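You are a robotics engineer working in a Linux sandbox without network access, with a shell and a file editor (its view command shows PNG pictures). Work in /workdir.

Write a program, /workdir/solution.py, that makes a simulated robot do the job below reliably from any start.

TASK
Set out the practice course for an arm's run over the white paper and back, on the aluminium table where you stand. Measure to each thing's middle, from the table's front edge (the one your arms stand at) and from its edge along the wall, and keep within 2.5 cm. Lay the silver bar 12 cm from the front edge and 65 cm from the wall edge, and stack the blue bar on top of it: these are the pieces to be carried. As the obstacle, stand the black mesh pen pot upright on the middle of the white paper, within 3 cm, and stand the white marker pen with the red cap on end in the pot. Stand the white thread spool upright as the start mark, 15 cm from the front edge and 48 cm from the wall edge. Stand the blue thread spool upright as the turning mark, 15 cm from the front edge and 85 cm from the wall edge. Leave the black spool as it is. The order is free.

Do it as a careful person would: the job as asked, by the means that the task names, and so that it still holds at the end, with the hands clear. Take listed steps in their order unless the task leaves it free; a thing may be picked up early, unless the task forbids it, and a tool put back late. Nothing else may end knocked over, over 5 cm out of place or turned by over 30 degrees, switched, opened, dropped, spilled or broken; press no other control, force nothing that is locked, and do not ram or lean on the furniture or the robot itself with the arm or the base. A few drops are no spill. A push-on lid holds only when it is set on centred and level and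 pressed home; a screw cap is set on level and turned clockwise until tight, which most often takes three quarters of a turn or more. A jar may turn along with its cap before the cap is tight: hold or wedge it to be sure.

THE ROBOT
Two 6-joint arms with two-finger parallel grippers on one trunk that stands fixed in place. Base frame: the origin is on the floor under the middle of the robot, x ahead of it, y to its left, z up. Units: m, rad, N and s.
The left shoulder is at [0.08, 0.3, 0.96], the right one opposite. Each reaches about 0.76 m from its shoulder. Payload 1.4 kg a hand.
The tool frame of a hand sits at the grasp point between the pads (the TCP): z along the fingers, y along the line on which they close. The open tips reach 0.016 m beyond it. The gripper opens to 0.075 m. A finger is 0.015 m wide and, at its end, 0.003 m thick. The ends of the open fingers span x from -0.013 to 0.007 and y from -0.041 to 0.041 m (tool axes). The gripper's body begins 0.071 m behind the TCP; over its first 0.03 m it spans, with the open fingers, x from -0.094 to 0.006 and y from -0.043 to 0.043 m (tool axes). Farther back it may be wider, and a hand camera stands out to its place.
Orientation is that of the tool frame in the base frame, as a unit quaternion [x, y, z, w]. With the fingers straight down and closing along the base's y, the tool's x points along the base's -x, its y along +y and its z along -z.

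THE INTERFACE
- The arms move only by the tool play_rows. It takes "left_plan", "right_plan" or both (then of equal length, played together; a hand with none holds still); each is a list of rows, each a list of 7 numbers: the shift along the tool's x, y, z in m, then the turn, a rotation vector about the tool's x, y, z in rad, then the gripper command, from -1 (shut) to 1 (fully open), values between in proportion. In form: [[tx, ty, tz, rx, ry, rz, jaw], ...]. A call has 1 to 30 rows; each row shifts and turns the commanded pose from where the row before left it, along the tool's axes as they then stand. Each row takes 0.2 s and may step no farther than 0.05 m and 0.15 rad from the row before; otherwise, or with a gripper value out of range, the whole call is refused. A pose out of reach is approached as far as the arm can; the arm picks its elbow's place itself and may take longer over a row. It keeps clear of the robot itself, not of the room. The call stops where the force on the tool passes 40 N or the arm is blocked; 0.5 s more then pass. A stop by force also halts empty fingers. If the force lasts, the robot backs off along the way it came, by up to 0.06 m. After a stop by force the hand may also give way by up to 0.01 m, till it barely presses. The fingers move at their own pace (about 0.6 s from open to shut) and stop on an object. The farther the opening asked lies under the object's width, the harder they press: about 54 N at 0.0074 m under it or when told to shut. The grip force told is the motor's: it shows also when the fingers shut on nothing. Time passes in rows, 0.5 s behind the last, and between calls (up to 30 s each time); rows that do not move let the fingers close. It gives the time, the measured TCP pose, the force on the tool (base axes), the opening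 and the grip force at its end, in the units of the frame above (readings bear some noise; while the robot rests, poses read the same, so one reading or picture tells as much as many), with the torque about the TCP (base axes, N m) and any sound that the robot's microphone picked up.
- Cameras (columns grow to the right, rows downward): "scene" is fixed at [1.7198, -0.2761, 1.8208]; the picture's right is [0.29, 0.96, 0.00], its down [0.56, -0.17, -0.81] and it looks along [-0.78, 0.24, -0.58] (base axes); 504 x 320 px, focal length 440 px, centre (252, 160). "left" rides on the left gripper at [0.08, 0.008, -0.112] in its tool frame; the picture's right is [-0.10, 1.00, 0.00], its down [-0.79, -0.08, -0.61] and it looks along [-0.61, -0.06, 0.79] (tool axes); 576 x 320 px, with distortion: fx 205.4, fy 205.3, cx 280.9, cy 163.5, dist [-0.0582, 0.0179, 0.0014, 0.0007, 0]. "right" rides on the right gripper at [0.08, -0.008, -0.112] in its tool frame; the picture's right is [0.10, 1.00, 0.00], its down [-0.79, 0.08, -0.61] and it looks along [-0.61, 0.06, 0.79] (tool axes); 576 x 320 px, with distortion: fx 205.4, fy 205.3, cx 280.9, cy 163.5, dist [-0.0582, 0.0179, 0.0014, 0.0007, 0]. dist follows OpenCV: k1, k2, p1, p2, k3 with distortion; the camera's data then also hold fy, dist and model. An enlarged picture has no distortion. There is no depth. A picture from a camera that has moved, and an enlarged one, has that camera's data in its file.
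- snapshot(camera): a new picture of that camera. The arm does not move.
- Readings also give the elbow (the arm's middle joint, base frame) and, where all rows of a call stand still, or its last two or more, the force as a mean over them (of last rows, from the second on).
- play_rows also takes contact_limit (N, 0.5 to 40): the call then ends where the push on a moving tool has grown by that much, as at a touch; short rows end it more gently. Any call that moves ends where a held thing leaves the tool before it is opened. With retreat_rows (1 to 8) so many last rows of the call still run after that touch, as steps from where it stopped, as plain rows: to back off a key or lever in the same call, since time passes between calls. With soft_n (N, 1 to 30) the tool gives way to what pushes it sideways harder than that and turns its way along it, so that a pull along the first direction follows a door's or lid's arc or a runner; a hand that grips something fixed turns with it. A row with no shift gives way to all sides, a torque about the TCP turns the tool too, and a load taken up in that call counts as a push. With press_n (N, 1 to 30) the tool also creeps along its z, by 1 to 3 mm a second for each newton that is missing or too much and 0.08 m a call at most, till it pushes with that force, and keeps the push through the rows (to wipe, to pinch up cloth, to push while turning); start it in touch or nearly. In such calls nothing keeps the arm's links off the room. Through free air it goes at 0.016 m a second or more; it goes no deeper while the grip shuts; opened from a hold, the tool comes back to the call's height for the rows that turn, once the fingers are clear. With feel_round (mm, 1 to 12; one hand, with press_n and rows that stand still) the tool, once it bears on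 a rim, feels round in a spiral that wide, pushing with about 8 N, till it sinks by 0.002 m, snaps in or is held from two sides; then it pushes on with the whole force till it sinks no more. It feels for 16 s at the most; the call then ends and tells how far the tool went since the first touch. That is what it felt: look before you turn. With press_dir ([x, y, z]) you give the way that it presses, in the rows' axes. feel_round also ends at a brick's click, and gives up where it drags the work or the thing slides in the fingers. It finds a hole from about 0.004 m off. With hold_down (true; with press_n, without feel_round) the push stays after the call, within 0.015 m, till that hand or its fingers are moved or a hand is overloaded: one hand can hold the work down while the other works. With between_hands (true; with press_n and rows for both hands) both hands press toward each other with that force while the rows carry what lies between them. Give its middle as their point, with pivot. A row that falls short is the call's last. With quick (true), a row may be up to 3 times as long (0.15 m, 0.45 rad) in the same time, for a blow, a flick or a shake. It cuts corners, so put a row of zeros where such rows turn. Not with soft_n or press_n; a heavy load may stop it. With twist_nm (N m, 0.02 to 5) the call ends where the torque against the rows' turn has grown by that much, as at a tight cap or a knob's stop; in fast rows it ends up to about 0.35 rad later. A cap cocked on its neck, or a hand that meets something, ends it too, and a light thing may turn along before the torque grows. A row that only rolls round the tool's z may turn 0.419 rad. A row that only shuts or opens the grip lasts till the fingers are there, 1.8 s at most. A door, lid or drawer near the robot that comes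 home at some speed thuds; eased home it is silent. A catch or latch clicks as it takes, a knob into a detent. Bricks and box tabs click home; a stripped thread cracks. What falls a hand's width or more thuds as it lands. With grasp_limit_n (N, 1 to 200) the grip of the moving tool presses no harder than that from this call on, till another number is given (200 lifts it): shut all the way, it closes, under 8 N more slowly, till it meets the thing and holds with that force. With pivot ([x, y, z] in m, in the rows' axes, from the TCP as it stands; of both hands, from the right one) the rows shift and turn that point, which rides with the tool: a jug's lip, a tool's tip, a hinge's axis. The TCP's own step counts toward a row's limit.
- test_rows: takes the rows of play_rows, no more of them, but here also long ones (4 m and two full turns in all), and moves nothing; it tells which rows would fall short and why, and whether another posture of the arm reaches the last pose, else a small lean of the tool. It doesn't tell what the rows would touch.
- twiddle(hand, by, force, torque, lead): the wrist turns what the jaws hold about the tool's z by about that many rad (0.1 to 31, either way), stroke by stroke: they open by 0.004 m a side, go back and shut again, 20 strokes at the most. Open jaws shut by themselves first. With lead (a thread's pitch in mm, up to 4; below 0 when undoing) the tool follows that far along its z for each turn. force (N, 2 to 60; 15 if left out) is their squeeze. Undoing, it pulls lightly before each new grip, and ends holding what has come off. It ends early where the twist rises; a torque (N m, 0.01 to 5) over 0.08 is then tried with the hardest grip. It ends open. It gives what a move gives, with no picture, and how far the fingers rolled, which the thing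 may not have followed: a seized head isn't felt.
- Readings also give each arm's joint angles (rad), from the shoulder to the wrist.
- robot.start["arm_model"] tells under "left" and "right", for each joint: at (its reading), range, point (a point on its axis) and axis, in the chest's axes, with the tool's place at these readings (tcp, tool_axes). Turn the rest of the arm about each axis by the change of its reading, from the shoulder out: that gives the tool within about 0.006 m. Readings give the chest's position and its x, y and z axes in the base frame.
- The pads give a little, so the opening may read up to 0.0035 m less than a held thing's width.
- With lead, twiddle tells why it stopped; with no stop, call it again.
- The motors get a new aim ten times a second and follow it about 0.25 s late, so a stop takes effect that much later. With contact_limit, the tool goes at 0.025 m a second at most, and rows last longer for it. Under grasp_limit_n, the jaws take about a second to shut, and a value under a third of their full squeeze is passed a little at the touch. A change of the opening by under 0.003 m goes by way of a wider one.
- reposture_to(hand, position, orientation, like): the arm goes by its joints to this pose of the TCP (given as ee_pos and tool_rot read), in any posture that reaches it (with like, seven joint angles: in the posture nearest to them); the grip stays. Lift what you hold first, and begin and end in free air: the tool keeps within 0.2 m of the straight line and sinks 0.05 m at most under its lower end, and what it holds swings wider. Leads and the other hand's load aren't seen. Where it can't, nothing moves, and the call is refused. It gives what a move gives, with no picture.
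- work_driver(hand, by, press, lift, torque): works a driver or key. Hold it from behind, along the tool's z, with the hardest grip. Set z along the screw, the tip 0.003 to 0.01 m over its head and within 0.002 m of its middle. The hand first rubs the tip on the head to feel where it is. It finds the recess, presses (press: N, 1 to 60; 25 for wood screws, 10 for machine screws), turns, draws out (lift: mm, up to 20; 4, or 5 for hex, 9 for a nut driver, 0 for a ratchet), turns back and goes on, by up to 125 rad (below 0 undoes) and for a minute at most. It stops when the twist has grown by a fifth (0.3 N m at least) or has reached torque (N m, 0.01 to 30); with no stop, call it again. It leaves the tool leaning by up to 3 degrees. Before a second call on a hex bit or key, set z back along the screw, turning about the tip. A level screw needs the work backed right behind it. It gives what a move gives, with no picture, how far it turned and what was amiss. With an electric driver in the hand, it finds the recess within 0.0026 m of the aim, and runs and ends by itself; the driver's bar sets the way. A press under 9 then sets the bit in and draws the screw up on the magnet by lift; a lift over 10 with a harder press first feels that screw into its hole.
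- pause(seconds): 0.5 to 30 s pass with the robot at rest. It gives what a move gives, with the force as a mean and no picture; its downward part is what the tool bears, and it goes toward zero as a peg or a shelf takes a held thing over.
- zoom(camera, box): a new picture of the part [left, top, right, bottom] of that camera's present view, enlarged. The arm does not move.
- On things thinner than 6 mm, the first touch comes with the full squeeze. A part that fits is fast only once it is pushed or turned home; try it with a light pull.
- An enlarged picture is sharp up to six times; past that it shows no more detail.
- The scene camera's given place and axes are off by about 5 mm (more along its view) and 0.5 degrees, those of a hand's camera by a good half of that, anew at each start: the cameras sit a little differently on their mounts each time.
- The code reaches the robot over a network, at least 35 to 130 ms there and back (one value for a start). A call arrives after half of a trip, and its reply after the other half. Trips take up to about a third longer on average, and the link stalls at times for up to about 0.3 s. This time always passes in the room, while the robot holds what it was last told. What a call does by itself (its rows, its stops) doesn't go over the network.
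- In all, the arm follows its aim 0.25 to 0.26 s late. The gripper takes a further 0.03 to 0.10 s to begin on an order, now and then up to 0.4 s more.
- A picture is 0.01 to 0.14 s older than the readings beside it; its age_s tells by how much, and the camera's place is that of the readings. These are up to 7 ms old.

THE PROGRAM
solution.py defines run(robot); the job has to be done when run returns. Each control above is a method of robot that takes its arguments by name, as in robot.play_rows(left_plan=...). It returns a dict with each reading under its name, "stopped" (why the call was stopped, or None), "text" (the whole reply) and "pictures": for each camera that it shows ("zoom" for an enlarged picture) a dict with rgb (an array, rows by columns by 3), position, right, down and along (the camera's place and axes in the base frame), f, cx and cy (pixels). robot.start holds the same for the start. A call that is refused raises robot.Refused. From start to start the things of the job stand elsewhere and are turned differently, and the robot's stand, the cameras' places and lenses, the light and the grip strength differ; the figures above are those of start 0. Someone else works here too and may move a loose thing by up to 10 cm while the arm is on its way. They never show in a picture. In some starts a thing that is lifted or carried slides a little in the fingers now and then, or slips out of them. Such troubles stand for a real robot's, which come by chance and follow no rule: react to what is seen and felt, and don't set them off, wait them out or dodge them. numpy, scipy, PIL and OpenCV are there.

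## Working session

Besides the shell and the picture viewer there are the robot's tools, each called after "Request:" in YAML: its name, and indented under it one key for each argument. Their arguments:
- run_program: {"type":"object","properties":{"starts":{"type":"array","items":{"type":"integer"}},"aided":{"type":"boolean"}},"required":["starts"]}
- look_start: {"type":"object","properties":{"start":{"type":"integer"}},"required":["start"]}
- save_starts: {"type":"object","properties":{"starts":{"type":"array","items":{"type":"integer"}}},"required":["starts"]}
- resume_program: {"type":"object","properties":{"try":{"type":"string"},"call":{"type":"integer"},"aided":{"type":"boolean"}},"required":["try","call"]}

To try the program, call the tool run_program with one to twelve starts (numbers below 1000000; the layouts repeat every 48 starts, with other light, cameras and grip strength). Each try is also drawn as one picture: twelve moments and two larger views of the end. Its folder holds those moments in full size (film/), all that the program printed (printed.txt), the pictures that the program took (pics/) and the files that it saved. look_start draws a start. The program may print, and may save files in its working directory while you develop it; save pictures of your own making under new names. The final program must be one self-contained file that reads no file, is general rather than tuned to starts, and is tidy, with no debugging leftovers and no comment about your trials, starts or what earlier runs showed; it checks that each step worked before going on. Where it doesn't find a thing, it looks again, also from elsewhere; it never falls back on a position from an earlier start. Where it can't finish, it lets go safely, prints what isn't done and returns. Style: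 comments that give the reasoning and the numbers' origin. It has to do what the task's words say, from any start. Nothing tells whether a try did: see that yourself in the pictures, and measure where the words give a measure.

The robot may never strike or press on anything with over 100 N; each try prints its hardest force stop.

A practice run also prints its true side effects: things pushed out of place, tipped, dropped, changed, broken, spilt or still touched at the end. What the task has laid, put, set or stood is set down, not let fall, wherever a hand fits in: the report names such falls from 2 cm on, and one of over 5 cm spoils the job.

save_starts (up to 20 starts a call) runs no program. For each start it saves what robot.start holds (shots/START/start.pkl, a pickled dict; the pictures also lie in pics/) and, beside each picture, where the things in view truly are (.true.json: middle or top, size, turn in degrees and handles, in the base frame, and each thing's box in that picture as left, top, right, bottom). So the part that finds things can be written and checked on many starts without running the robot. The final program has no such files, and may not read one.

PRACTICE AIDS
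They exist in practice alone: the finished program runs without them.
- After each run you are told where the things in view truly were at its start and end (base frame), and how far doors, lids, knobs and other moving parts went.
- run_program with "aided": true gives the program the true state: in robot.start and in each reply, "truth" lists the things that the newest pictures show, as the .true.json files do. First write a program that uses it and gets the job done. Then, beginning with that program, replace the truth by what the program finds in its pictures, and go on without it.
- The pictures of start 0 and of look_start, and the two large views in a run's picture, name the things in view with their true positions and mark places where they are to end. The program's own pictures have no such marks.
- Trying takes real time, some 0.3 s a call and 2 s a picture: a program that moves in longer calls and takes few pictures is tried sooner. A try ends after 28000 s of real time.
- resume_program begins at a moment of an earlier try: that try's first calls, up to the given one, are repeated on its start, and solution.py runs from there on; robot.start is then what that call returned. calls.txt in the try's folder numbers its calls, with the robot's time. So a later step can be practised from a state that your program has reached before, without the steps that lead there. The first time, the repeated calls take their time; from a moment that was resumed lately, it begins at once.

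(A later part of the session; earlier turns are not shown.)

```bash
cd /workdir; cat src/p5_act.py
```

```text
# ---------------------------------------------------------------------------- acting

def lookout(x, y, yaw, tilt):
    """A pose for the left hand, high over the table; the right hand's is its mirror image."""
    return np.array([x, y, HIGH, yaw * DEG, tilt * DEG, 0.0])


MIRROR = np.array([1, -1, 1, -1, 1, -1])
HOME = lookout(0.168, 0.468, 57, 15)    # beside the robot, out of the scene camera's way
CORNER_LOOKOUTS = [lookout(0.30, 0.50, 45, 15), lookout(0.32, 0.44, 55, 20)]
# Near and far and from both sides, so that the error of every joint shows.
LOOKOUTS = [lookout(0.37, 0.26, -12, 15), lookout(0.43, 0.31, -58, 25), lookout(0.52, 0.17, -18, 40),
            lookout(0.39, 0.12, 28, 25), lookout(0.39, 0.06, -33, 24)]
# For a thing that those do not show: along the front edge, towards the side, and far out.
MORE_LOOKOUTS = [lookout(0.29, 0.14, -20, 10), lookout(0.29, 0.36, 15, 10), lookout(0.46, 0.40, 25, 20),
                 lookout(0.55, 0.22, -38, 37)]

TRAVEL, CARRY, CREEP = 0.028, 0.016, 0.005      # mean step of a row
TRIES = 8       # moves for one thing's sake; with things in its way it needs up to four


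class Hitch(Exception):
    """A step did not go as planned.  moved names the things whose places are in doubt."""

    def __init__(self, reason, moved=()):
        super().__init__(reason)
        self.moved = set(moved)


class Worker:
    """The robot at the table, with what it knows of both."""

    def __init__(self, robot):
        self.robot = robot
        self.readings = dict(robot.start)
        self.arms = [Arm(side, robot.start["arm_model"][side]) for side in ("left", "right")]
        self.openings = {arm: OPENING for arm in self.arms}     # as commanded; 0 while gripping
        self.tiles = tiles(View(robot.start["pictures"]["scene"]))
        self.scene_camera = None
        self.table = None
        self.things = {}
        self.planner = None
        self.false_alarms = set()   # things that seemed to have moved, but had not

    def call(self, tool, **arguments):
        try:
            reply = getattr(self.robot, tool)(**arguments)
        except self.robot.Refused as refusal:
            raise Hitch(f"{tool} was refused: {refusal}") from refusal
        self.readings.update(reply)
        return reply

    # ------------------------------------------------------------------------ moving

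    def pose(self, arm):
        """Where the tool truly is, as (x, y, z, yaw, tilt, roll)."""
        tcp, axes = arm.true(*arm.read(self.readings))
        yaw, roll, pitch = Rotation.from_matrix(axes @ FINGERS_DOWN).as_euler("ZXY")
        return np.r_[tcp, yaw, -pitch, roll]

    def width(self, arm):
        return self.readings[arm.side + "_grip_width"]

    def play(self, arm, steps, openings):
        """Play rows of tool steps and openings.  Gives why they were stopped, if they were."""
        rows = np.c_[steps, 2 * np.broadcast_to(openings, len(steps)) / OPENING - 1]
        return self.call("play_rows", **{arm.side + "_plan": rows.tolist()})["stopped"]

    def set_fingers(self, arm, *openings):
        """Take the fingers through the openings, with the hand at rest."""
        self.openings[arm] = openings[-1]
        self.play(arm, np.zeros((len(openings) + 1, 6)), [*openings, openings[-1]])

    def go(self, arm, goal, pace):
        """Go straight to a pose, easing in and out.  Gives why the move was stopped, if it was.

        The rows span the way from the measured pose, so the arm's sag is made up for.
        """
        start = self.pose(arm)
        count = int(max(np.linalg.norm((goal - start)[:3]),
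                        np.linalg.norm((goal - start)[3:]) / 3.2) / pace) + 2
        if count > 30:
            return self.go(arm, (start + goal) / 2, pace) or self.go(arm, goal, pace)
        shares = np.linspace(0, 1, count + 1)[1:, None]
        poses = start + shares ** 2 * (3 - 2 * shares) * (goal - start)
        frames = [arm.read(self.readings), *zip(*arm.command(poses[:, :3], tool_axes(poses)))]
        steps = [np.r_[(after - before) @ axes, Rotation.from_matrix(axes.T @ turned).as_rotvec()]
                 for (before, axes), (after, turned) in zip(frames, frames[1:])]
        return self.play(arm, steps, self.openings[arm])

    def reach(self, arm, goal, pace, within=0.008):
        """Go to a pose and make sure of it: friction lets the arm come to rest short of its aim."""
        for _ in range(4):
            stopped = self.go(arm, goal, pace)
            if stopped:
                raise Hitch(f"the {arm.side} arm was stopped: {stopped}")
            error = self.pose(arm) - goal
            # Friction alone reads as up to 5 N upward.
            if error[2] > 0.008 and self.readings[arm.side + "_ft_force"][2] > 8:
                raise Hitch(f"the {arm.side} hand has come down on something")
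            off = np.linalg.norm(error * [1, 1, 1, 0.07, 0.04, 0.02])
            if off < within:
                return
            pace = CREEP    # a quick short step would set the soft arm swinging
        if off > min(4 * within, 0.016):
            raise Hitch(f"the {arm.side} arm stays {off:.3f} m off its aim")

    def travel(self, arm, goal):
        """Take the empty hand to a pose, clear of everything on the map."""
        way = [goal]
        if self.planner:
            way = route(arm, self.table, self.planner.others(), self.pose(arm), goal,
                        hand_spheres(self.openings[arm]), loaded=False)
        if way is None:
            raise Hitch(f"no clear way for the {arm.side} hand")
        for pose in way:
            self.reach(arm, pose, TRAVEL)

    def withdraw(self, arm):
        """Take the hand home.  If something bars the way, draw back a little and plan anew."""
        for tries_left in (2, 1, 0):
            try:
                self.travel(arm, HOME * MIRROR ** (arm.sign < 0))
                break
            except Hitch:
                if not tries_left:
                    raise
                self.go(arm, backed(self.pose(arm), BACK / 2), CARRY)
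        if self.openings[arm] < OPENING:
            self.set_fingers(arm, OPENING)

    # ------------------------------------------------------------------------ looking

    def scene_view(self):
        view = stitch([self.call("zoom", camera="scene", box=box)["pictures"]["zoom"]
                       for box in self.tiles])
        if self.scene_camera:
            view.place, view.axes = self.scene_camera
        for arm in self.arms:
            for piece in arm_pieces(arm, self.readings):
                view.cover(view.blind, piece, 2)
        return view

    def hand_view(self, arm):
        picture = self.call("snapshot", camera=arm.side)["pictures"][arm.side]
        return HandView(picture, arm, self.readings)

    def tour(self, arm, lookouts):
        """Hand pictures from high over the table.  One from short of its lookout serves as well."""
        views = []
        for pose in lookouts:
            with suppress(Hitch):
                self.reach(arm, pose * MIRROR ** (arm.sign < 0), TRAVEL, within=0.015)
            views.append(self.hand_view(arm))
        self.withdraw(arm)
        return views

    def on_table(self, places):
        """Which places could hold a loose thing within reach."""
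        if self.table is None:
            return (places[:, 0] > 0.28) & (places[:, 0] < 0.84) & (abs(places[:, 1] - 0.07) < 0.6)
        front, wall, _ = self.table.measure(places).T
        return ((front > 0.005) & (front < 0.56) & (wall > 0.01) & (wall < TABLE_WIDTH - 0.01)
                & (room(self.table, [], places[:, None]) > 0.02))

    def take_stock(self, views, expected, anywhere=False):
        """What the views show: first the things that are where expected, then, if so asked, the rest."""
        found = {}
        for area in (None, self.on_table)[:1 + anywhere]:
            for name in SHAPES:
                known = found if area else {**expected, **found}
                others = [thing for thing in known.values() if thing.name != name]
                thing = name not in found and locate(views, name, others, expected.get(name), area)
                if thing:
                    found[name] = thing
                # The blue bar all but hides the silver one, but could not lie that high without it.
                if thing and on_top(thing):
                    silver = expected.get("silver bar")
                    found["silver bar"] = (silver if silver and bears(silver, thing)
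                                           else resting("silver bar", thing.centre, thing.yaw, LYING))
            potted = any(map(in_pot, expected.values()))
            for view in views if "pot" in found and (potted or area) else ():
                if "marker" not in found and (marker := marker_in_pot(view, found["pot"])):
                    found["marker"] = marker
        return found

    def survey(self, in_doubt=False):
        """Renew the map.  The scene camera alone can confirm it, but has too many blind spots to
        tell where a thing has gone: for that the hand cameras look as well."""
        expected, hands = dict(self.things), []
        found = {} if in_doubt else self.take_stock([self.scene_view()], expected)
        for lookouts in (LOOKOUTS, MORE_LOOKOUTS):
            if not found.keys() >= {"paper", *ORDER}:
                hands += [view for arm in self.arms for view in self.tour(arm, lookouts)]
                found = self.take_stock([self.scene_view(), *hands], expected, anywhere=True)
        self.things.clear()
        # Paper and black spool are not handled, so if they are not seen, they are only hidden.
        self.things.update({name: thing for name, thing in expected.items() if name not in ORDER})
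        self.things.update(found)

    def get_bearings(self):
        """Calibrate the arms and cameras, map the things and find the table's edges."""
        left, right = self.arms
        # Both hands start close over the table: up by 0.145 m, and back by 0.04 m to stay in reach.
        rise = [[0.01, 0, -0.036, 0, 0, 0, 1]] * 4
        self.call("play_rows", left_plan=rise, right_plan=rise)
        self.withdraw(right)
        hands = self.tour(left, CORNER_LOOKOUTS[:1] + LOOKOUTS) + self.tour(right, LOOKOUTS)
        scene = self.scene_view()
        self.things, sightings = calibrate(scene, hands, self.arms, self.take_stock([scene], {}, True))
        for arm in self.arms:
            if sum(view is not scene and view.arm is arm for view, _, _ in sightings) < 8:
                raise Hitch(f"the {arm.side} hand's camera sees too little to calibrate the arm")
        self.scene_camera = scene.place, scene.axes
        self.table = (find_table(hands[0], scene, self.things)
                      or find_table(self.tour(left, CORNER_LOOKOUTS[1:])[0], scene, self.things))
        if self.table is None:
            raise Hitch("the table's corner is not to be seen")
        self.things = self.take_stock([scene, *hands], self.things, anywhere=True)
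        if len(self.things) < len(SHAPES):
            self.survey(in_doubt=True)
        if "paper" not in self.things:
            raise Hitch("the white paper is not to be seen")

    def glance(self, held=None):
        """The names of the things that the scene camera shows where mapped, and of those it misses.

        The paper is in nobody's way, and it slides a little whenever something is lifted off it.
        """
        view, there, gone = self.scene_view(), set(), set()
        things = {**self.things, held.name: held} if held else self.things
        for name, thing in things.items():
            under = name == "silver bar" and any(map(on_top, self.things.values()))
            if thing is held or under or name == "paper" or thing.lean not in thing.shape.rests:
                continue
            others = [other for other in things.values() if other is not thing]
            fit = refine([view], thing, others)
            if fit.visible > 0.6 and (fit.support < 0.5 or fit.thing.away(thing) > 0.012):
                gone.add(name)
            elif fit.trust > 0.8 and fit.thing.away(thing) < 0.004:
                there.add(name)
        return there, gone

    def expect_none(self, strays):
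        if strays - self.false_alarms:
            raise Hitch("no longer where it was: " + ", ".join(sorted(strays)), strays)

    # ------------------------------------------------------------------------ handling

    def aim(self, move):
        """From just before the thing, see that all is as mapped.  Gives the corrected grasp."""
        thing = move.thing
        seen = locate([self.hand_view(move.arm)], thing.name, self.planner.others(thing.name), thing,
                      lambda places: apart(places, thing.centre) < 0.02)
        there, gone = self.glance()
        twist = wrap(seen.yaw - thing.yaw, thing.shape.period) * thing.lying if seen else 0.0
        if not seen or seen.lean != thing.lean or seen.away(thing) > 0.016 or abs(twist) > 10 * DEG:
            gone |= {thing.name} - there    # against the table's glare the hand camera may miss it
            seen, twist = thing, 0.0
        self.expect_none(gone)
        # The camera looks along the table, so it judges sideways better than the map, but not ahead.
        sideways = heading(move.grasp[3] + np.pi / 2)
        shift = seen.centre + turn(2, twist) @ (move.grasp[:3] - thing.centre) - move.grasp[:3]
        return move.grasp + np.r_[(shift @ sideways) * sideways, twist, 0, 0]

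    def holds(self, move):
        """Whether the fingers stand as far apart as the thing is thick."""
        thick = 0.004 if move.thing.name == "pot" else 2 * move.thing.shape.radius
        return max(thick - 0.008, 0.0006) < self.width(move.arm) < thick + 0.012

    def sees_cap(self, move):
        """Whether the held marker's cap is within about 25 mm of where the grip should have it."""
        view, pose, marker = self.hand_view(move.arm), self.pose(move.arm), move.thing
        ridge = marker.centre + np.outer(np.linspace(0.028, 0.062, 12), marker.axes[:, 2]) + 0.008 * UP
        ridge = pose[:3] + (ridge - move.grasp[:3]) @ tool_axes(move.grasp) @ tool_axes(pose).T
        return np.mean(sample(view.cue("red"), view.pixels(ridge)) > 0.6 * FULL_CONTRAST["red"]) >= 0.5

    def take_hold(self, move, grasp):
        arm = move.arm
        self.reach(arm, backed(grasp, 0.4 * BACK), CARRY, within=0.004)
        self.reach(arm, grasp, CREEP, within=0.0025)
        self.set_fingers(arm, 0.0)
        if not self.holds(move):
            raise Hitch(f"the fingers closed to {self.width(arm):.3f} m on the {move.thing.name}")
        # The marker is as thick all along.  Held too low, it would have far to fall in the pot.
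        if in_pot(move.target) and not self.sees_cap(move):
            self.expect_none({"marker"})

    def check_hold(self, move):
        if not self.holds(move):
            raise Hitch(f"the {move.thing.name} slipped out")

    def carry(self, move, way, passed):
        """Lift the load to the first pose of the way and take it on to the last, noting those passed.

        Friction holds an arm that reaches out up to 25 mm too high.  This is only made up for at
        the end, or the load would hang as much too low when the arm next draws in.
        """
        arm = move.arm
        self.reach(arm, way[0], CARRY, within=0.006)
        for last, pose in zip(way, way[1:]):
            self.check_hold(move)
            passed.append(last)
            self.reach(arm, arm.swung(pose, max(self.pose(arm)[2] - last[2], 0)), CARRY, within=np.inf)
        passed.append(way[-1])
        self.reach(arm, way[-1], CREEP, within=0.003)
        self.check_hold(move)

    def check_place(self, held):
        """Make sure that nothing has moved from near enough to have got under the held thing."""
        _, gone = self.glance(held)
        self.expect_none({name for name in gone if self.things[name].away(held) < 0.22})

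    def lower(self, arm, above, place):
        """Lower the load from above till it stands.  Gives how far over its place it did so.

        The force reading is too coarse for so light a touch, but the arm is soft: the load stands
        when the arm no longer follows a step down.  At the outset the joints' friction can swallow
        up to three steps, so these do not count.  Pressing on would walk the paper along, so a halt
        is only confirmed by further steps where a mistake would let the load fall by over 12 mm.
        The way not followed is then taken back, or the hand would sink by as much when it opens.
        """
        start = height = self.pose(arm)[2]
        upward = (above - place) / (above - place)[2]
        step, owed, halted, halts = 0.01, 0.0, False, 0
        for count in range(28):
            before = height
            # Once it may be standing, the load is no longer steered sideways.
            goal = (self.pose(arm) if halted else place + (before - place[2]) * upward) - step * upward
            stopped = self.go(arm, goal, CREEP)
            height = self.pose(arm)[2]
            halted = before - height < 0.3 * step
            under_way = count >= (2 if start - height > 0.006 else 3)
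            halts = halts + 1 if halted and under_way else 0
            owed = 0.0 if stopped else owed * halted + height - goal[2]     # a stop resets the aim
            if halts > np.digitize(height - place[2], (0.012, 0.04)) or height < place[2] - 0.012:
                break
        self.go(arm, self.pose(arm) + max(owed - step / 2, 0) * upward, CREEP)
        return height - place[2]

    def deliver(self, move, grasp):
        """Carry the held thing to its place and stand it there, or else back where it was."""
        arm, name, passed = move.arm, move.thing.name, []
        try:
            self.carry(move, [arm.swung(grasp, LIFT), *move.way], passed)
            x, y, z = (move.above - move.place)[:3]
            self.check_place(move.target.shifted(x, y, z=z))
            # A thing that has slid in the fingers stands early, but not by as much as 45 mm.
            if not -0.012 < self.lower(arm, move.above, move.place) < 0.045:
                raise Hitch(f"the {name} did not come to stand where it should")
            if in_pot(move.target):     # beside the pot it would feel the same
                self.check_place(move.target)
            self.things[name] = move.outcome
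        except Hitch:
            if self.holds(move):
                self.put_back(move, passed[::-1], grasp)
            raise

    def put_back(self, move, way, grasp):
        """Go back by the way, or as far as may be, and stand the thing on the table there."""
        arm = move.arm
        with suppress(Hitch):
            self.carry(move, [arm.swung(self.pose(arm), LIFT / 2), *way], [])
        if self.holds(move):
            place = arm.swung(self.pose(arm), grasp[2] - self.pose(arm)[2])
            self.lower(arm, arm.swung(place, LIFT), place)

    def let_go(self, arm, opening):
        """Open, rise and only then draw back: friction delays the rising, and a finger might hook.

        A thing that stands aslant leans on a finger, so the fingers give way in their smallest
        steps and let it down gently.
        """
        steps = self.width(arm) + 0.0035 * np.repeat([1, *range(1, 9)], 2)
        if self.openings[arm] == 0:
            self.set_fingers(arm, *steps.clip(None, opening))
        self.set_fingers(arm, opening)
        pose = self.pose(arm)
        with suppress(Hitch):
            self.reach(arm, arm.swung(pose, LIFT), 2 * CREEP, within=0.005)
            self.reach(arm, backed(pose), CARRY)

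    def carry_out(self, move):
        arm, opening = move.arm, opening_for(move.thing)
        self.openings[arm] = opening
        self.travel(arm, backed(move.grasp))
        grasp = self.aim(move)
        try:
            self.take_hold(move, grasp)
            self.deliver(move, grasp)
        finally:
            self.let_go(arm, opening)

    def work(self):
        self.get_bearings()
        self.planner = Planner(self.arms, self.table, self.things)
        tries = Counter()
        while move := self.planner.next_move([name for name in ORDER if tries[name] < TRIES]):
            tries[self.planner.made_way_for or move.thing.name] += 1
            before, doubted = dict(self.things), set()
            try:
                self.carry_out(move)
                self.false_alarms.clear()
            except Hitch as hitch:
                print("Looking again:", hitch)
                doubted = hitch.moved
                self.planner.failed.append(move)
            self.withdraw(move.arm)
            self.survey(in_doubt=bool(doubted))
            self.false_alarms |= {name for name in doubted & set(self.things)
                                  if self.things[name].away(before[name]) < 0.008}


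def run(robot):
    worker = Worker(robot)
    try:
        worker.work()
    except Hitch as hitch:
        print("Stopped:", hitch)
    undone = [name for name in ORDER if not (worker.planner and worker.planner.done(name))]
    print("Not in place: " + ", ".join(undone) if undone else "The course is set out.")
```

```bash
cd /workdir; cat runs/032_start497/printed.txt; grep -n "" runs/032_start497/dbg.txt | sed -n 1,10p; wc -l runs/032_start497/dbg.txt; grep -n "#3[23][0-9]\|#34[0-9]" runs/032_start497/dbg.txt | cut -c1-220
```

```text
Looking again: the right arm stays 0.017 m off its aim
The course is set out.
1:  #2 r go [ 0.168 -0.468  1.03 ] y-57 t15 r-0 err(ahead,side,up)[-0.2 -2.4  6.4] [-0.2 -0.3 -0.5] F[ 2.2 -1.5  2.8] w75.2 g0  
2:  #3 l go [0.3  0.5  1.03] y45 t15 r0 err(ahead,side,up)[-6.8  4.7  4.1] [-0.8 -1.5  0.6] F[-1.2 -1.9 -2.1] w75.0 g0  
3:  #5 l go [0.37 0.26 1.03] y-12 t15 r0 err(ahead,side,up)[0.4 5.5 1.5] [1.7 0.6 1.1] F[-2.5  0.9 -2.5] w75.0 g0  
4:  #7 l go [0.43 0.31 1.03] y-58 t25 r0 err(ahead,side,up)[ 4.5 -0.8 -0.6] [-0.9 -0.  -0.1] F[-7.  -1.6 -4. ] w75.0 g0  
5:  #9 l go [0.52 0.17 1.03] y-18 t40 r0 err(ahead,side,up)[-1.1  2.8  0.6] [-0.2 -0.1 -0.1] F[1.4 0.2 2.8] w75.0 g0  
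6:  #11 l go [0.39 0.12 1.03] y28 t25 r0 err(ahead,side,up)[ 1.6 -2.   0.1] [ 0.  -0.3 -0.2] F[-0.9  2.7 -1.7] w75.0 g0  
7:  #13 l go [0.39 0.06 1.03] y-33 t24 r0 err(ahead,side,up)[-2.6  1.1 -0.9] [ 0.9 -0.2  0.4] F[-4.6  3.9 -1.8] w75.0 g0  
8:  #15 l go [0.168 0.468 1.03 ] y57 t15 r0 err(ahead,side,up)[ 1.3 -5.8 -2.5] [-0.7 -0.6 -0. ] F[-0.7 -2.4 -3.1] w75.0 g0  
9:  #16 r go [ 0.37 -0.26  1.03] y12 t15 r-0 err(ahead,side,up)[-2.5 -0.1  2.5] [-0.3  0.7 -0.2] F[-1.1 -1.2 -1.1] w75.2 g0  
10:  #18 r go [ 0.43 -0.31  1.03] y58 t25 r-0 err(ahead,side,up)[ 1.8  0.4 -0.9] [ 0.3 -0.1 -0.2] F[-7.7  1.7 -5.1] w75.2 g0  
334 runs/032_start497/dbg.txt
181:  #320 r go [ 0.586 -0.165  1.01 ] y10 t72 r0 err(ahead,side,up)[ 0.6  1.  -1.4] [0.  0.2 0.1] F[ 0.5 -0.1  1.9] w34.1 g0  
182:  #330 aim corr [ 0.6 -3.1  0. ] 0.0
183:  #331 r go [ 0.613 -0.163  0.974] y10 t72 r0 err(ahead,side,up)[-4.5  1.4 -5.8] [-0.3 -0.8 -0.5] F[-3.4  0.2  0.3] w34.1 g0  
184:  #332 r go [ 0.613 -0.163  0.974] y10 t72 r0 err(ahead,side,up)[ 0.9 -0.3  1.5] [ 0.2  0.2 -0.1] F[-4.1 -0.8  2.9] w34.1 g0  
185:  #333 r go [ 0.631 -0.16   0.95 ] y10 t72 r0 err(ahead,side,up)[-2.1 -0.6 -2.4] [ 0.1 -0.3 -0.1] F[-4.2 -0.9  0.9] w34.1 g0  
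186:  #334 r go [ 0.631 -0.16   0.95 ] y10 t72 r0 err(ahead,side,up)[3.1 0.3 3.6] [ 0.1  0.5 -0. ] F[-3.9  0.2  0.5] w34.1 g0  
187:  #335 r go [ 0.631 -0.16   0.95 ] y10 t72 r0 err(ahead,side,up)[ 2.6 -0.1  2.8] [ 0.1  0.5 -0. ] F[1.5 0.6 1. ] w34.1 g0  
188:  #336 r go [ 0.631 -0.16   0.95 ] y10 t72 r0 err(ahead,side,up)[ 0.3  0.8 -0.9] [-0.2 -0.2 -0.1] F[ 2.8 -0.5  1.2] w34.1 g0  
189:  #337 r fingers 0.000 -> w6.3 grip 50.2 z0.9495 F[1.4 0.2 0.5]
190:  #338 PEEK gripped off(ahead,side,up) [0.8 4.4 1.5] {'yaw': -88.0, 'tilt': 2, 'foot_top_z': [0.849, 0.951]}
191:  #339 r go [ 0.63  -0.16   0.978] y10 t75 r0 err(ahead,side,up)[ -3.4  -0.4 -22.7] [-0.  -3.  -0.1] F[ 1.7  1.6 -2.5] w5.4 g50  
192:  #340 r go [ 0.63  -0.16   0.978] y10 t75 r0 err(ahead,side,up)[-3.1 -0.4 -5.4] [-0.1 -1.   0.1] F[ 3.1  1.2 -2.8] w5.3 g50  
193:  #341 r go [ 0.63  -0.16   0.978] y10 t75 r0 err(ahead,side,up)[-2.  -0.7 -2.5] [-0.1 -0.6  0.1] F[ 2.9  0.8 -3. ] w5.3 g50  
194:  #342 r go [0.679 0.129 0.978] y47 t79 r-7 err(ahead,side,up)[ 1.9 -4.5 26.8] [-1.   2.  -1.5] F[-15.4  -9.5  -3.1] w5.3 g50  
195:  #343 r go [0.679 0.129 0.978] y47 t79 r-7 err(ahead,side,up)[  0.5  -0.9 -22.2] [ 0.2 -1.9 -0.2] F[ 2.   1.5 -1.2] w5.3 g50  
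196:  #344 r go [0.679 0.129 0.978] y47 t79 r-7 err(ahead,side,up)[-0.9  2.4 -3.4] [ 0.7 -0.5  0.4] F[15.6  9.2 -1.8] w5.3 g50  
197:  #345 r go [0.679 0.129 0.978] y47 t79 r-7 err(ahead,side,up)[-0.2  0.9  5.1] [0.2 0.5 0. ] F[ 8.8  6.5 -1.3] w5.3 g50  
198:  #346 r go [0.679 0.129 0.978] y47 t79 r-7 err(ahead,side,up)[ 0.5 -0.3 16.8] [-0.3  1.4 -0.3] F[-5.5 -4.3 -1.3] w5.3 g50  
199:  #347 r go [0.679 0.128 1.009] y46 t81 r-7 err(ahead,side,up)[ -0.4   0.5 -23.8] [ 0.2 -2.2  0.2] F[10.8  6.8 -1. ] w5.3 g50  
200:  #348 r go [0.679 0.128 1.009] y46 t81 r-7 err(ahead,side,up)[-0.7 -0.9  1.3] [-0.3  0.1 -0.1] F[-3.9 -2.1 -3.4] w5.4 g50  
201:  #349 r go [0.679 0.129 0.979] y47 t79 r-7 err(ahead,side,up)[ 1.3  0.2 27.1] [-0.1  2.7 -0.2] F[-10.8  -7.1  -2.3] w5.4 g50  
```

```bash
cd /workdir; cat src/p1_model.py
```

```text
"""Set out the practice course on the aluminium table.

The scene camera maps the table and the things on it.  A few pictures from the hand cameras
then tie that map to the arms, whose readings are some degrees off.  From there on the program
loops: look, choose a move that brings the course nearer to done, carry it out, look again.

Units are m, rad, N and s, in the robot's base frame.
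"""
from collections import Counter
from contextlib import suppress
from dataclasses import dataclass, replace
from itertools import islice

import cv2
import numpy as np
from scipy.optimize import least_squares
from scipy.sparse.csgraph import dijkstra
from scipy.spatial.transform import Rotation

DEG = np.pi / 180
UP = np.array([0.0, 0.0, 1.0])

# ---------------------------------------------------------------------------- the workplace

TABLE_Z = 0.85            # height of the table top
TABLE_WIDTH = 1.196       # from the wall edge to the free edge, where the monitor's desk begins

# The task's measures: (from the front edge, from the wall edge).
MARKS = {"silver bar": (0.12, 0.65), "white spool": (0.15, 0.48), "blue spool": (0.15, 0.85)}

# The bar feeder is bolted to the table.  Boxes round its channel and its chute, as
# (from the front edge: least, most; from the wall edge: least, most; height).
FEEDER = [(0.38, 1.0, 0.25, 0.345, 0.11), (0.47, 1.0, 0.0, 0.27, 0.32)]


# ---------------------------------------------------------------------------- geometry

def turn(axis, angle):
    """Rotation matrices about base axis 0, 1 or 2, for an angle or an array of angles."""
    angle = np.asarray(angle, float)
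    i, j = (axis + 1) % 3, (axis + 2) % 3
    matrix = np.zeros(angle.shape + (3, 3))
    matrix[..., axis, axis] = 1
    matrix[..., i, i] = matrix[..., j, j] = np.cos(angle)
    matrix[..., j, i] = np.sin(angle)
    matrix[..., i, j] = -np.sin(angle)
    return matrix


def rotation(vector):
    return Rotation.from_rotvec(vector).as_matrix()


def wrap(angle, period=2 * np.pi):
    return (angle + period / 2) % period - period / 2


def unit(vectors):
    return vectors / (np.linalg.norm(vectors, axis=-1, keepdims=True) + 1e-12)


def apart(points, others):
    """Distances as seen from above."""
    return np.linalg.norm((points - others)[..., :2], axis=-1)


def heading(yaw):
    return np.stack([np.cos(yaw), np.sin(yaw), np.zeros_like(yaw)], -1)


def grid(*axes):
    """All combinations of the given values, one to a row."""
    return np.stack(np.meshgrid(*axes, indexing="ij"), -1).reshape(-1, len(axes))


def lathe(*profile, count=32):
    """Corners of a round solid about z, from (radius, z) pairs."""
    circle = heading(np.linspace(0, 2 * np.pi, count, endpoint=False))
    return np.vstack([radius * circle + z * UP for radius, z in profile])


def cuboid(*size):
    return grid(*[(-length / 2, length / 2) for length in size])


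@dataclass(frozen=True)
class Table:
    """The corner where the front edge meets the wall edge, and the way the table runs back."""
    corner: np.ndarray
    yaw: float

    def point(self, front, wall, height=0.0):
        front, wall, height = (np.asarray(v, float)[..., None] for v in (front, wall, height))
        return (self.corner + front * heading(self.yaw) + wall * heading(self.yaw - np.pi / 2)
                + height * UP)

    def measure(self, points):
        """(from the front edge, from the wall edge, height) of points."""
        return (points - self.corner) @ turn(2, self.yaw) * [1, -1, 1]


def feeder_corners(table):
    return [table.point(*grid(box[:2], box[2:4], (0, box[4])).T) for box in FEEDER]


# ---------------------------------------------------------------------------- the things

STANDING, LYING = 0.0, np.pi / 2


@dataclass(frozen=True)
class Shape:
    """A thing's measures, about its middle, with z along its length (towards top or cap).

    parts are convex pieces as (colour cue, corners, number of outline points to look at);
    the first part is the one by which the thing is spotted.  rests are the ways in which it
    can come to rest on the table, the usual one first.  period is the turn after which it
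    looks the same again.
    """
    radius: float
    length: float
    parts: tuple
    rests: tuple
    period: float = 2 * np.pi


def spool(radius, cue, rests=(STANDING, LYING)):
    """90 mm high: thread with a rounded foot and a shoulder, and a red core that stands out."""
    core = lathe((0.0125, 0.037), (0.0138, 0.042), (0.013, 0.045))
    thread = lathe((radius - 0.002, -0.042), (radius, -0.038), (radius - 0.0003, 0.031),
                   (0.016, 0.0385))
    return Shape(radius, 0.09, (("red", core, 20), (cue, thread, 44)), rests)


# All measures are taken from enlarged pictures.  The bars have 2 mm chamfers and a cross hole.
BAR = np.vstack([cuboid(*(np.array([0.021, 0.021, 0.101]) + 0.004 * axis)) for axis in np.eye(3)])
BAR_TOP = grid([-0.0125], (-0.0108, 0.0108), (-0.051, 0.051))
BAR_HOLE = lathe((0.005, 0.0), count=16)[:, ::-1] + [-0.0125, 0, 0.014]
SHAPES = {
    "paper": Shape(0.177, 0.0, (("paper", cuboid(0.216, 0.279, 0.0), 80),), (STANDING,), np.pi),
    "black spool": spool(0.0355, "dark", (STANDING,)),
    "blue spool": spool(0.0225, "navy"),
    "blue bar": Shape(0.0125, 0.105, (("blue", BAR, 48),), (LYING,), np.pi),
    "marker": Shape(0.009, 0.135, (
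        ("red", lathe((0.0092, 0.021), (0.0092, 0.0626), (0.0079, 0.0675)), 24),
        ("red", lathe((0.0083, -0.0675), (0.0083, -0.06)), 10),
        ("any", lathe((0.0084, -0.06), (0.0084, 0.021)), 28)), (LYING,)),
    "white spool": spool(0.0285, "any"),
    "pot": Shape(0.04, 0.098, (
        ("dark", lathe((0.04, -0.049), (0.04, -0.0405)), 36),
        ("dark", lathe((0.0405, 0.0425), (0.0405, 0.049)), 36)), (STANDING, LYING)),
    # Bare metal mirrors the room, so its faces have no colour of their own; only its hole has.
    "silver bar": Shape(0.0125, 0.105, (("dark", BAR_HOLE, 12), ("any", BAR_TOP, 36),
                                        ("any", BAR, 40)), (LYING,)),
}


@dataclass(frozen=True, eq=False)
class Thing:
    """Where a thing is.  Its length leans by lean from upright towards yaw."""
    name: str
    centre: np.ndarray
    yaw: float
    lean: float

    @property
    def shape(self):
        return SHAPES[self.name]

    @property
    def lying(self):
        return self.lean == LYING

    @property
    def axes(self):
        return turn(2, self.yaw) @ turn(1, self.lean)

    def parts(self):
        return [(cue, corners @ self.axes.T + self.centre, count)
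                for cue, corners, count in self.shape.parts]

    def corners(self):
        return np.vstack([corners for _, corners, _ in self.parts()])

    def shifted(self, x, y, yaw=0.0, z=0.0):
        return replace(self, centre=self.centre + [x, y, z], yaw=self.yaw + yaw)

    def away(self, other):
        return apart(self.centre, other.centre)

    def distance(self, points):
        """How far points are outside the thing; below 0 inside.  The pot is an open tube."""
        x, y, z = np.moveaxis((points - self.centre) @ self.axes, -1, 0)
        across = np.maximum(abs(x), abs(y)) if "bar" in self.name else np.hypot(x, y)
        across = across - self.shape.radius
        if self.name == "pot":
            across = abs(across + 0.001) - 0.0015
        along = abs(z) - self.shape.length / 2
        return np.hypot(across.clip(0), along.clip(0)) + np.maximum(across, along).clip(None, 0)


def on_top(thing):
    """Whether the thing is a bar that lies on the other one."""
    return "bar" in thing.name and thing.centre[2] > TABLE_Z + 2 * thing.shape.radius


def in_pot(thing):
    return thing.name == "marker" and not thing.lying


def rides(thing):
    """Whether the thing is on or in another."""
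    return on_top(thing) or in_pot(thing)


def bears(other, thing):
    """Whether the other thing is a bar that lies under the thing's middle."""
    return "bar" in other.name and other.distance(thing.centre - 2 * thing.shape.radius * UP) < 0


def resting(name, place, yaw, lean):
    """The thing at rest on the table at place (x, y)."""
    shape = SHAPES[name]
    height = shape.radius if lean == LYING else shape.length / 2
    return Thing(name, np.array([place[0], place[1], TABLE_Z + height]), yaw, lean)


# ---------------------------------------------------------------------------- the arms

# Links as robot.start["arm_model"] gives them: a turntable, three joints with parallel axes,
# then a wrist whose two axes meet at WRIST (tool axes, from the TCP).
SHOULDER_OUT, SHOULDER_Z = 0.02, 0.96
UPPER_ARM, FOREARM, WRIST_LINK = 0.264, 0.2522, 0.074
ELBOW_STRAIGHT = 0.2403   # the elbow's reading with the arm stretched
WRIST = np.array([-0.044, 0.0, -0.1663])
FINGERS_DOWN = np.diag([-1.0, 1.0, -1.0])
JOINTS = [0, 1, 3, 4, 5, 6]   # the readings list a seventh joint that this arm lacks
OPENING = 0.075


def tool_axes(poses):
    """Tool axes of poses (x, y, z, yaw, tilt, roll): the fingers lean by tilt from down towards yaw.

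    Without roll they close along a level line, and so square up whatever they grip.
    """
    return turn(2, poses[..., 3]) @ turn(0, poses[..., 5]) @ turn(1, -poses[..., 4]) @ FINGERS_DOWN


class Arm:
    """Kinematics of one arm, and its errors.

    A joint's true angle is its reading plus its offset, and the whole arm is off by shift.
    """

    def __init__(self, side, model):
        self.side = side
        self.sign = 1 if side == "left" else -1     # the arms are mirror images
        self.foot = np.array([*model["point"][0][:2], 0.0])
        self.limits = np.array(model["range"])[JOINTS]
        self.offsets = np.zeros(6)
        self.shift = np.zeros(3)
        self.mount = np.zeros(6)    # the hand camera's turn and shift on its mount, tool axes

    def links(self, angles):
        """Places of the shoulder, the elbow, the forearm's end and the wrist."""
        outward = heading(-self.sign * angles[..., 0])
        pitch = np.cumsum(angles[..., 1:4], -1) - [0, ELBOW_STRAIGHT, 0]
        places = [self.foot + SHOULDER_OUT * outward + SHOULDER_Z * UP]
        for i, length in enumerate((UPPER_ARM, FOREARM, WRIST_LINK)):
            lean = pitch[..., i, None]
            places.append(places[-1] + length * (np.sin(lean) * outward + np.cos(lean) * UP))
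        return places

    def forward(self, angles):
        """TCP and tool axes for joint angles."""
        axes = (turn(2, -self.sign * angles[..., 0]) @ turn(1, angles[..., 1:4].sum(-1) - np.pi)
                @ turn(0, self.sign * (angles[..., 4] - np.pi / 2))
                @ turn(2, self.sign * angles[..., 5]) @ FINGERS_DOWN)
        return self.links(angles)[-1] - axes @ WRIST, axes

    def inverse(self, tcp, axes):
        """Joint angles for tool poses, and the slack left in the tightest joint (below 0: none)."""
        wrist = tcp + axes @ WRIST - self.foot
        bearing = np.arctan2(wrist[..., 1], wrist[..., 0])
        local = turn(2, -bearing) @ axes @ FINGERS_DOWN
        pitch = np.arctan2(local[..., 0, 2], local[..., 2, 2]) + np.pi
        out = np.hypot(wrist[..., 0], wrist[..., 1]) - SHOULDER_OUT - WRIST_LINK * np.sin(pitch)
        high = wrist[..., 2] - SHOULDER_Z - WRIST_LINK * np.cos(pitch)
        cosine = (out ** 2 + high ** 2 - UPPER_ARM ** 2 - FOREARM ** 2) / (2 * UPPER_ARM * FOREARM)
        bend = np.arccos(np.clip(cosine, -1, 1))
        shoulder = np.arctan2(out, high) - np.arctan2(FOREARM * np.sin(bend),
                                                      UPPER_ARM + FOREARM * np.cos(bend))
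        angles = np.stack([
            -self.sign * bearing, shoulder, bend + ELBOW_STRAIGHT,
            wrap(pitch - shoulder - bend - ELBOW_STRAIGHT),
            np.pi / 2 - self.sign * np.arcsin(np.clip(local[..., 1, 2], -1, 1)),
            self.sign * np.arctan2(local[..., 1, 0], local[..., 1, 1])], -1)
        reading = angles - self.offsets
        slack = np.minimum(reading - self.limits[:, 0], self.limits[:, 1] - reading).min(-1)
        # An elbow within 0.2 rad of straight adds under 3 mm of reach and follows poorly.  A wrist
        # bent far sideways brings two axes into line, and makes a stretched arm sway.
        sideways = abs(angles[..., 4] - np.pi / 2)
        elbow = np.minimum(bend, bend - self.offsets[2]) - 0.2 - (sideways - 0.4).clip(0)
        return angles, np.min([slack, elbow, 1.15 - sideways], 0)

    def slack(self, poses):
        return self.inverse(poses[..., :3] - self.shift, tool_axes(poses))[1]

    def bearing(self, points):
        return np.arctan2(points[..., 1] - self.foot[1], points[..., 0] - self.foot[0])

    def out_to(self, points):
        return apart(points, self.foot)

    def swung(self, poses, height):
        """Poses raised by a turn of the shoulder alone.

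        Friction makes the big joints start late.  On a straight way up or down the wrist would
        get ahead of them and scrub the load over the table; on this way there is only a delay.
        """
        bearing = self.bearing(poses[..., :3] + tool_axes(poses) @ WRIST)
        angle = height / (((poses[..., :3] - self.foot) * heading(bearing)).sum(-1) - SHOULDER_OUT)
        ahead = angle * (SHOULDER_Z - poses[..., 2] - height / 2)
        change = (ahead * np.cos(bearing), ahead * np.sin(bearing), height,
                  0, angle * np.cos(poses[..., 3] - bearing), 0)
        return poses + np.stack(np.broadcast_arrays(*change), -1)

    def read(self, reply):
        """TCP and tool axes as the motors tell them."""
        return (np.array(reply[self.side + "_ee_pos"]),
                Rotation.from_quat(reply[self.side + "_tool_rot"]).as_matrix())

    def true(self, tcp, axes):
        """Where the tool truly is when it reads as given."""
        tcp, axes = self.forward(self.inverse(tcp, axes)[0] + self.offsets)
        return tcp + self.shift, axes

    def command(self, tcp, axes):
        """What the tool must read to be truly as given."""
        return self.forward(self.inverse(tcp - self.shift, axes)[0] - self.offsets)
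```

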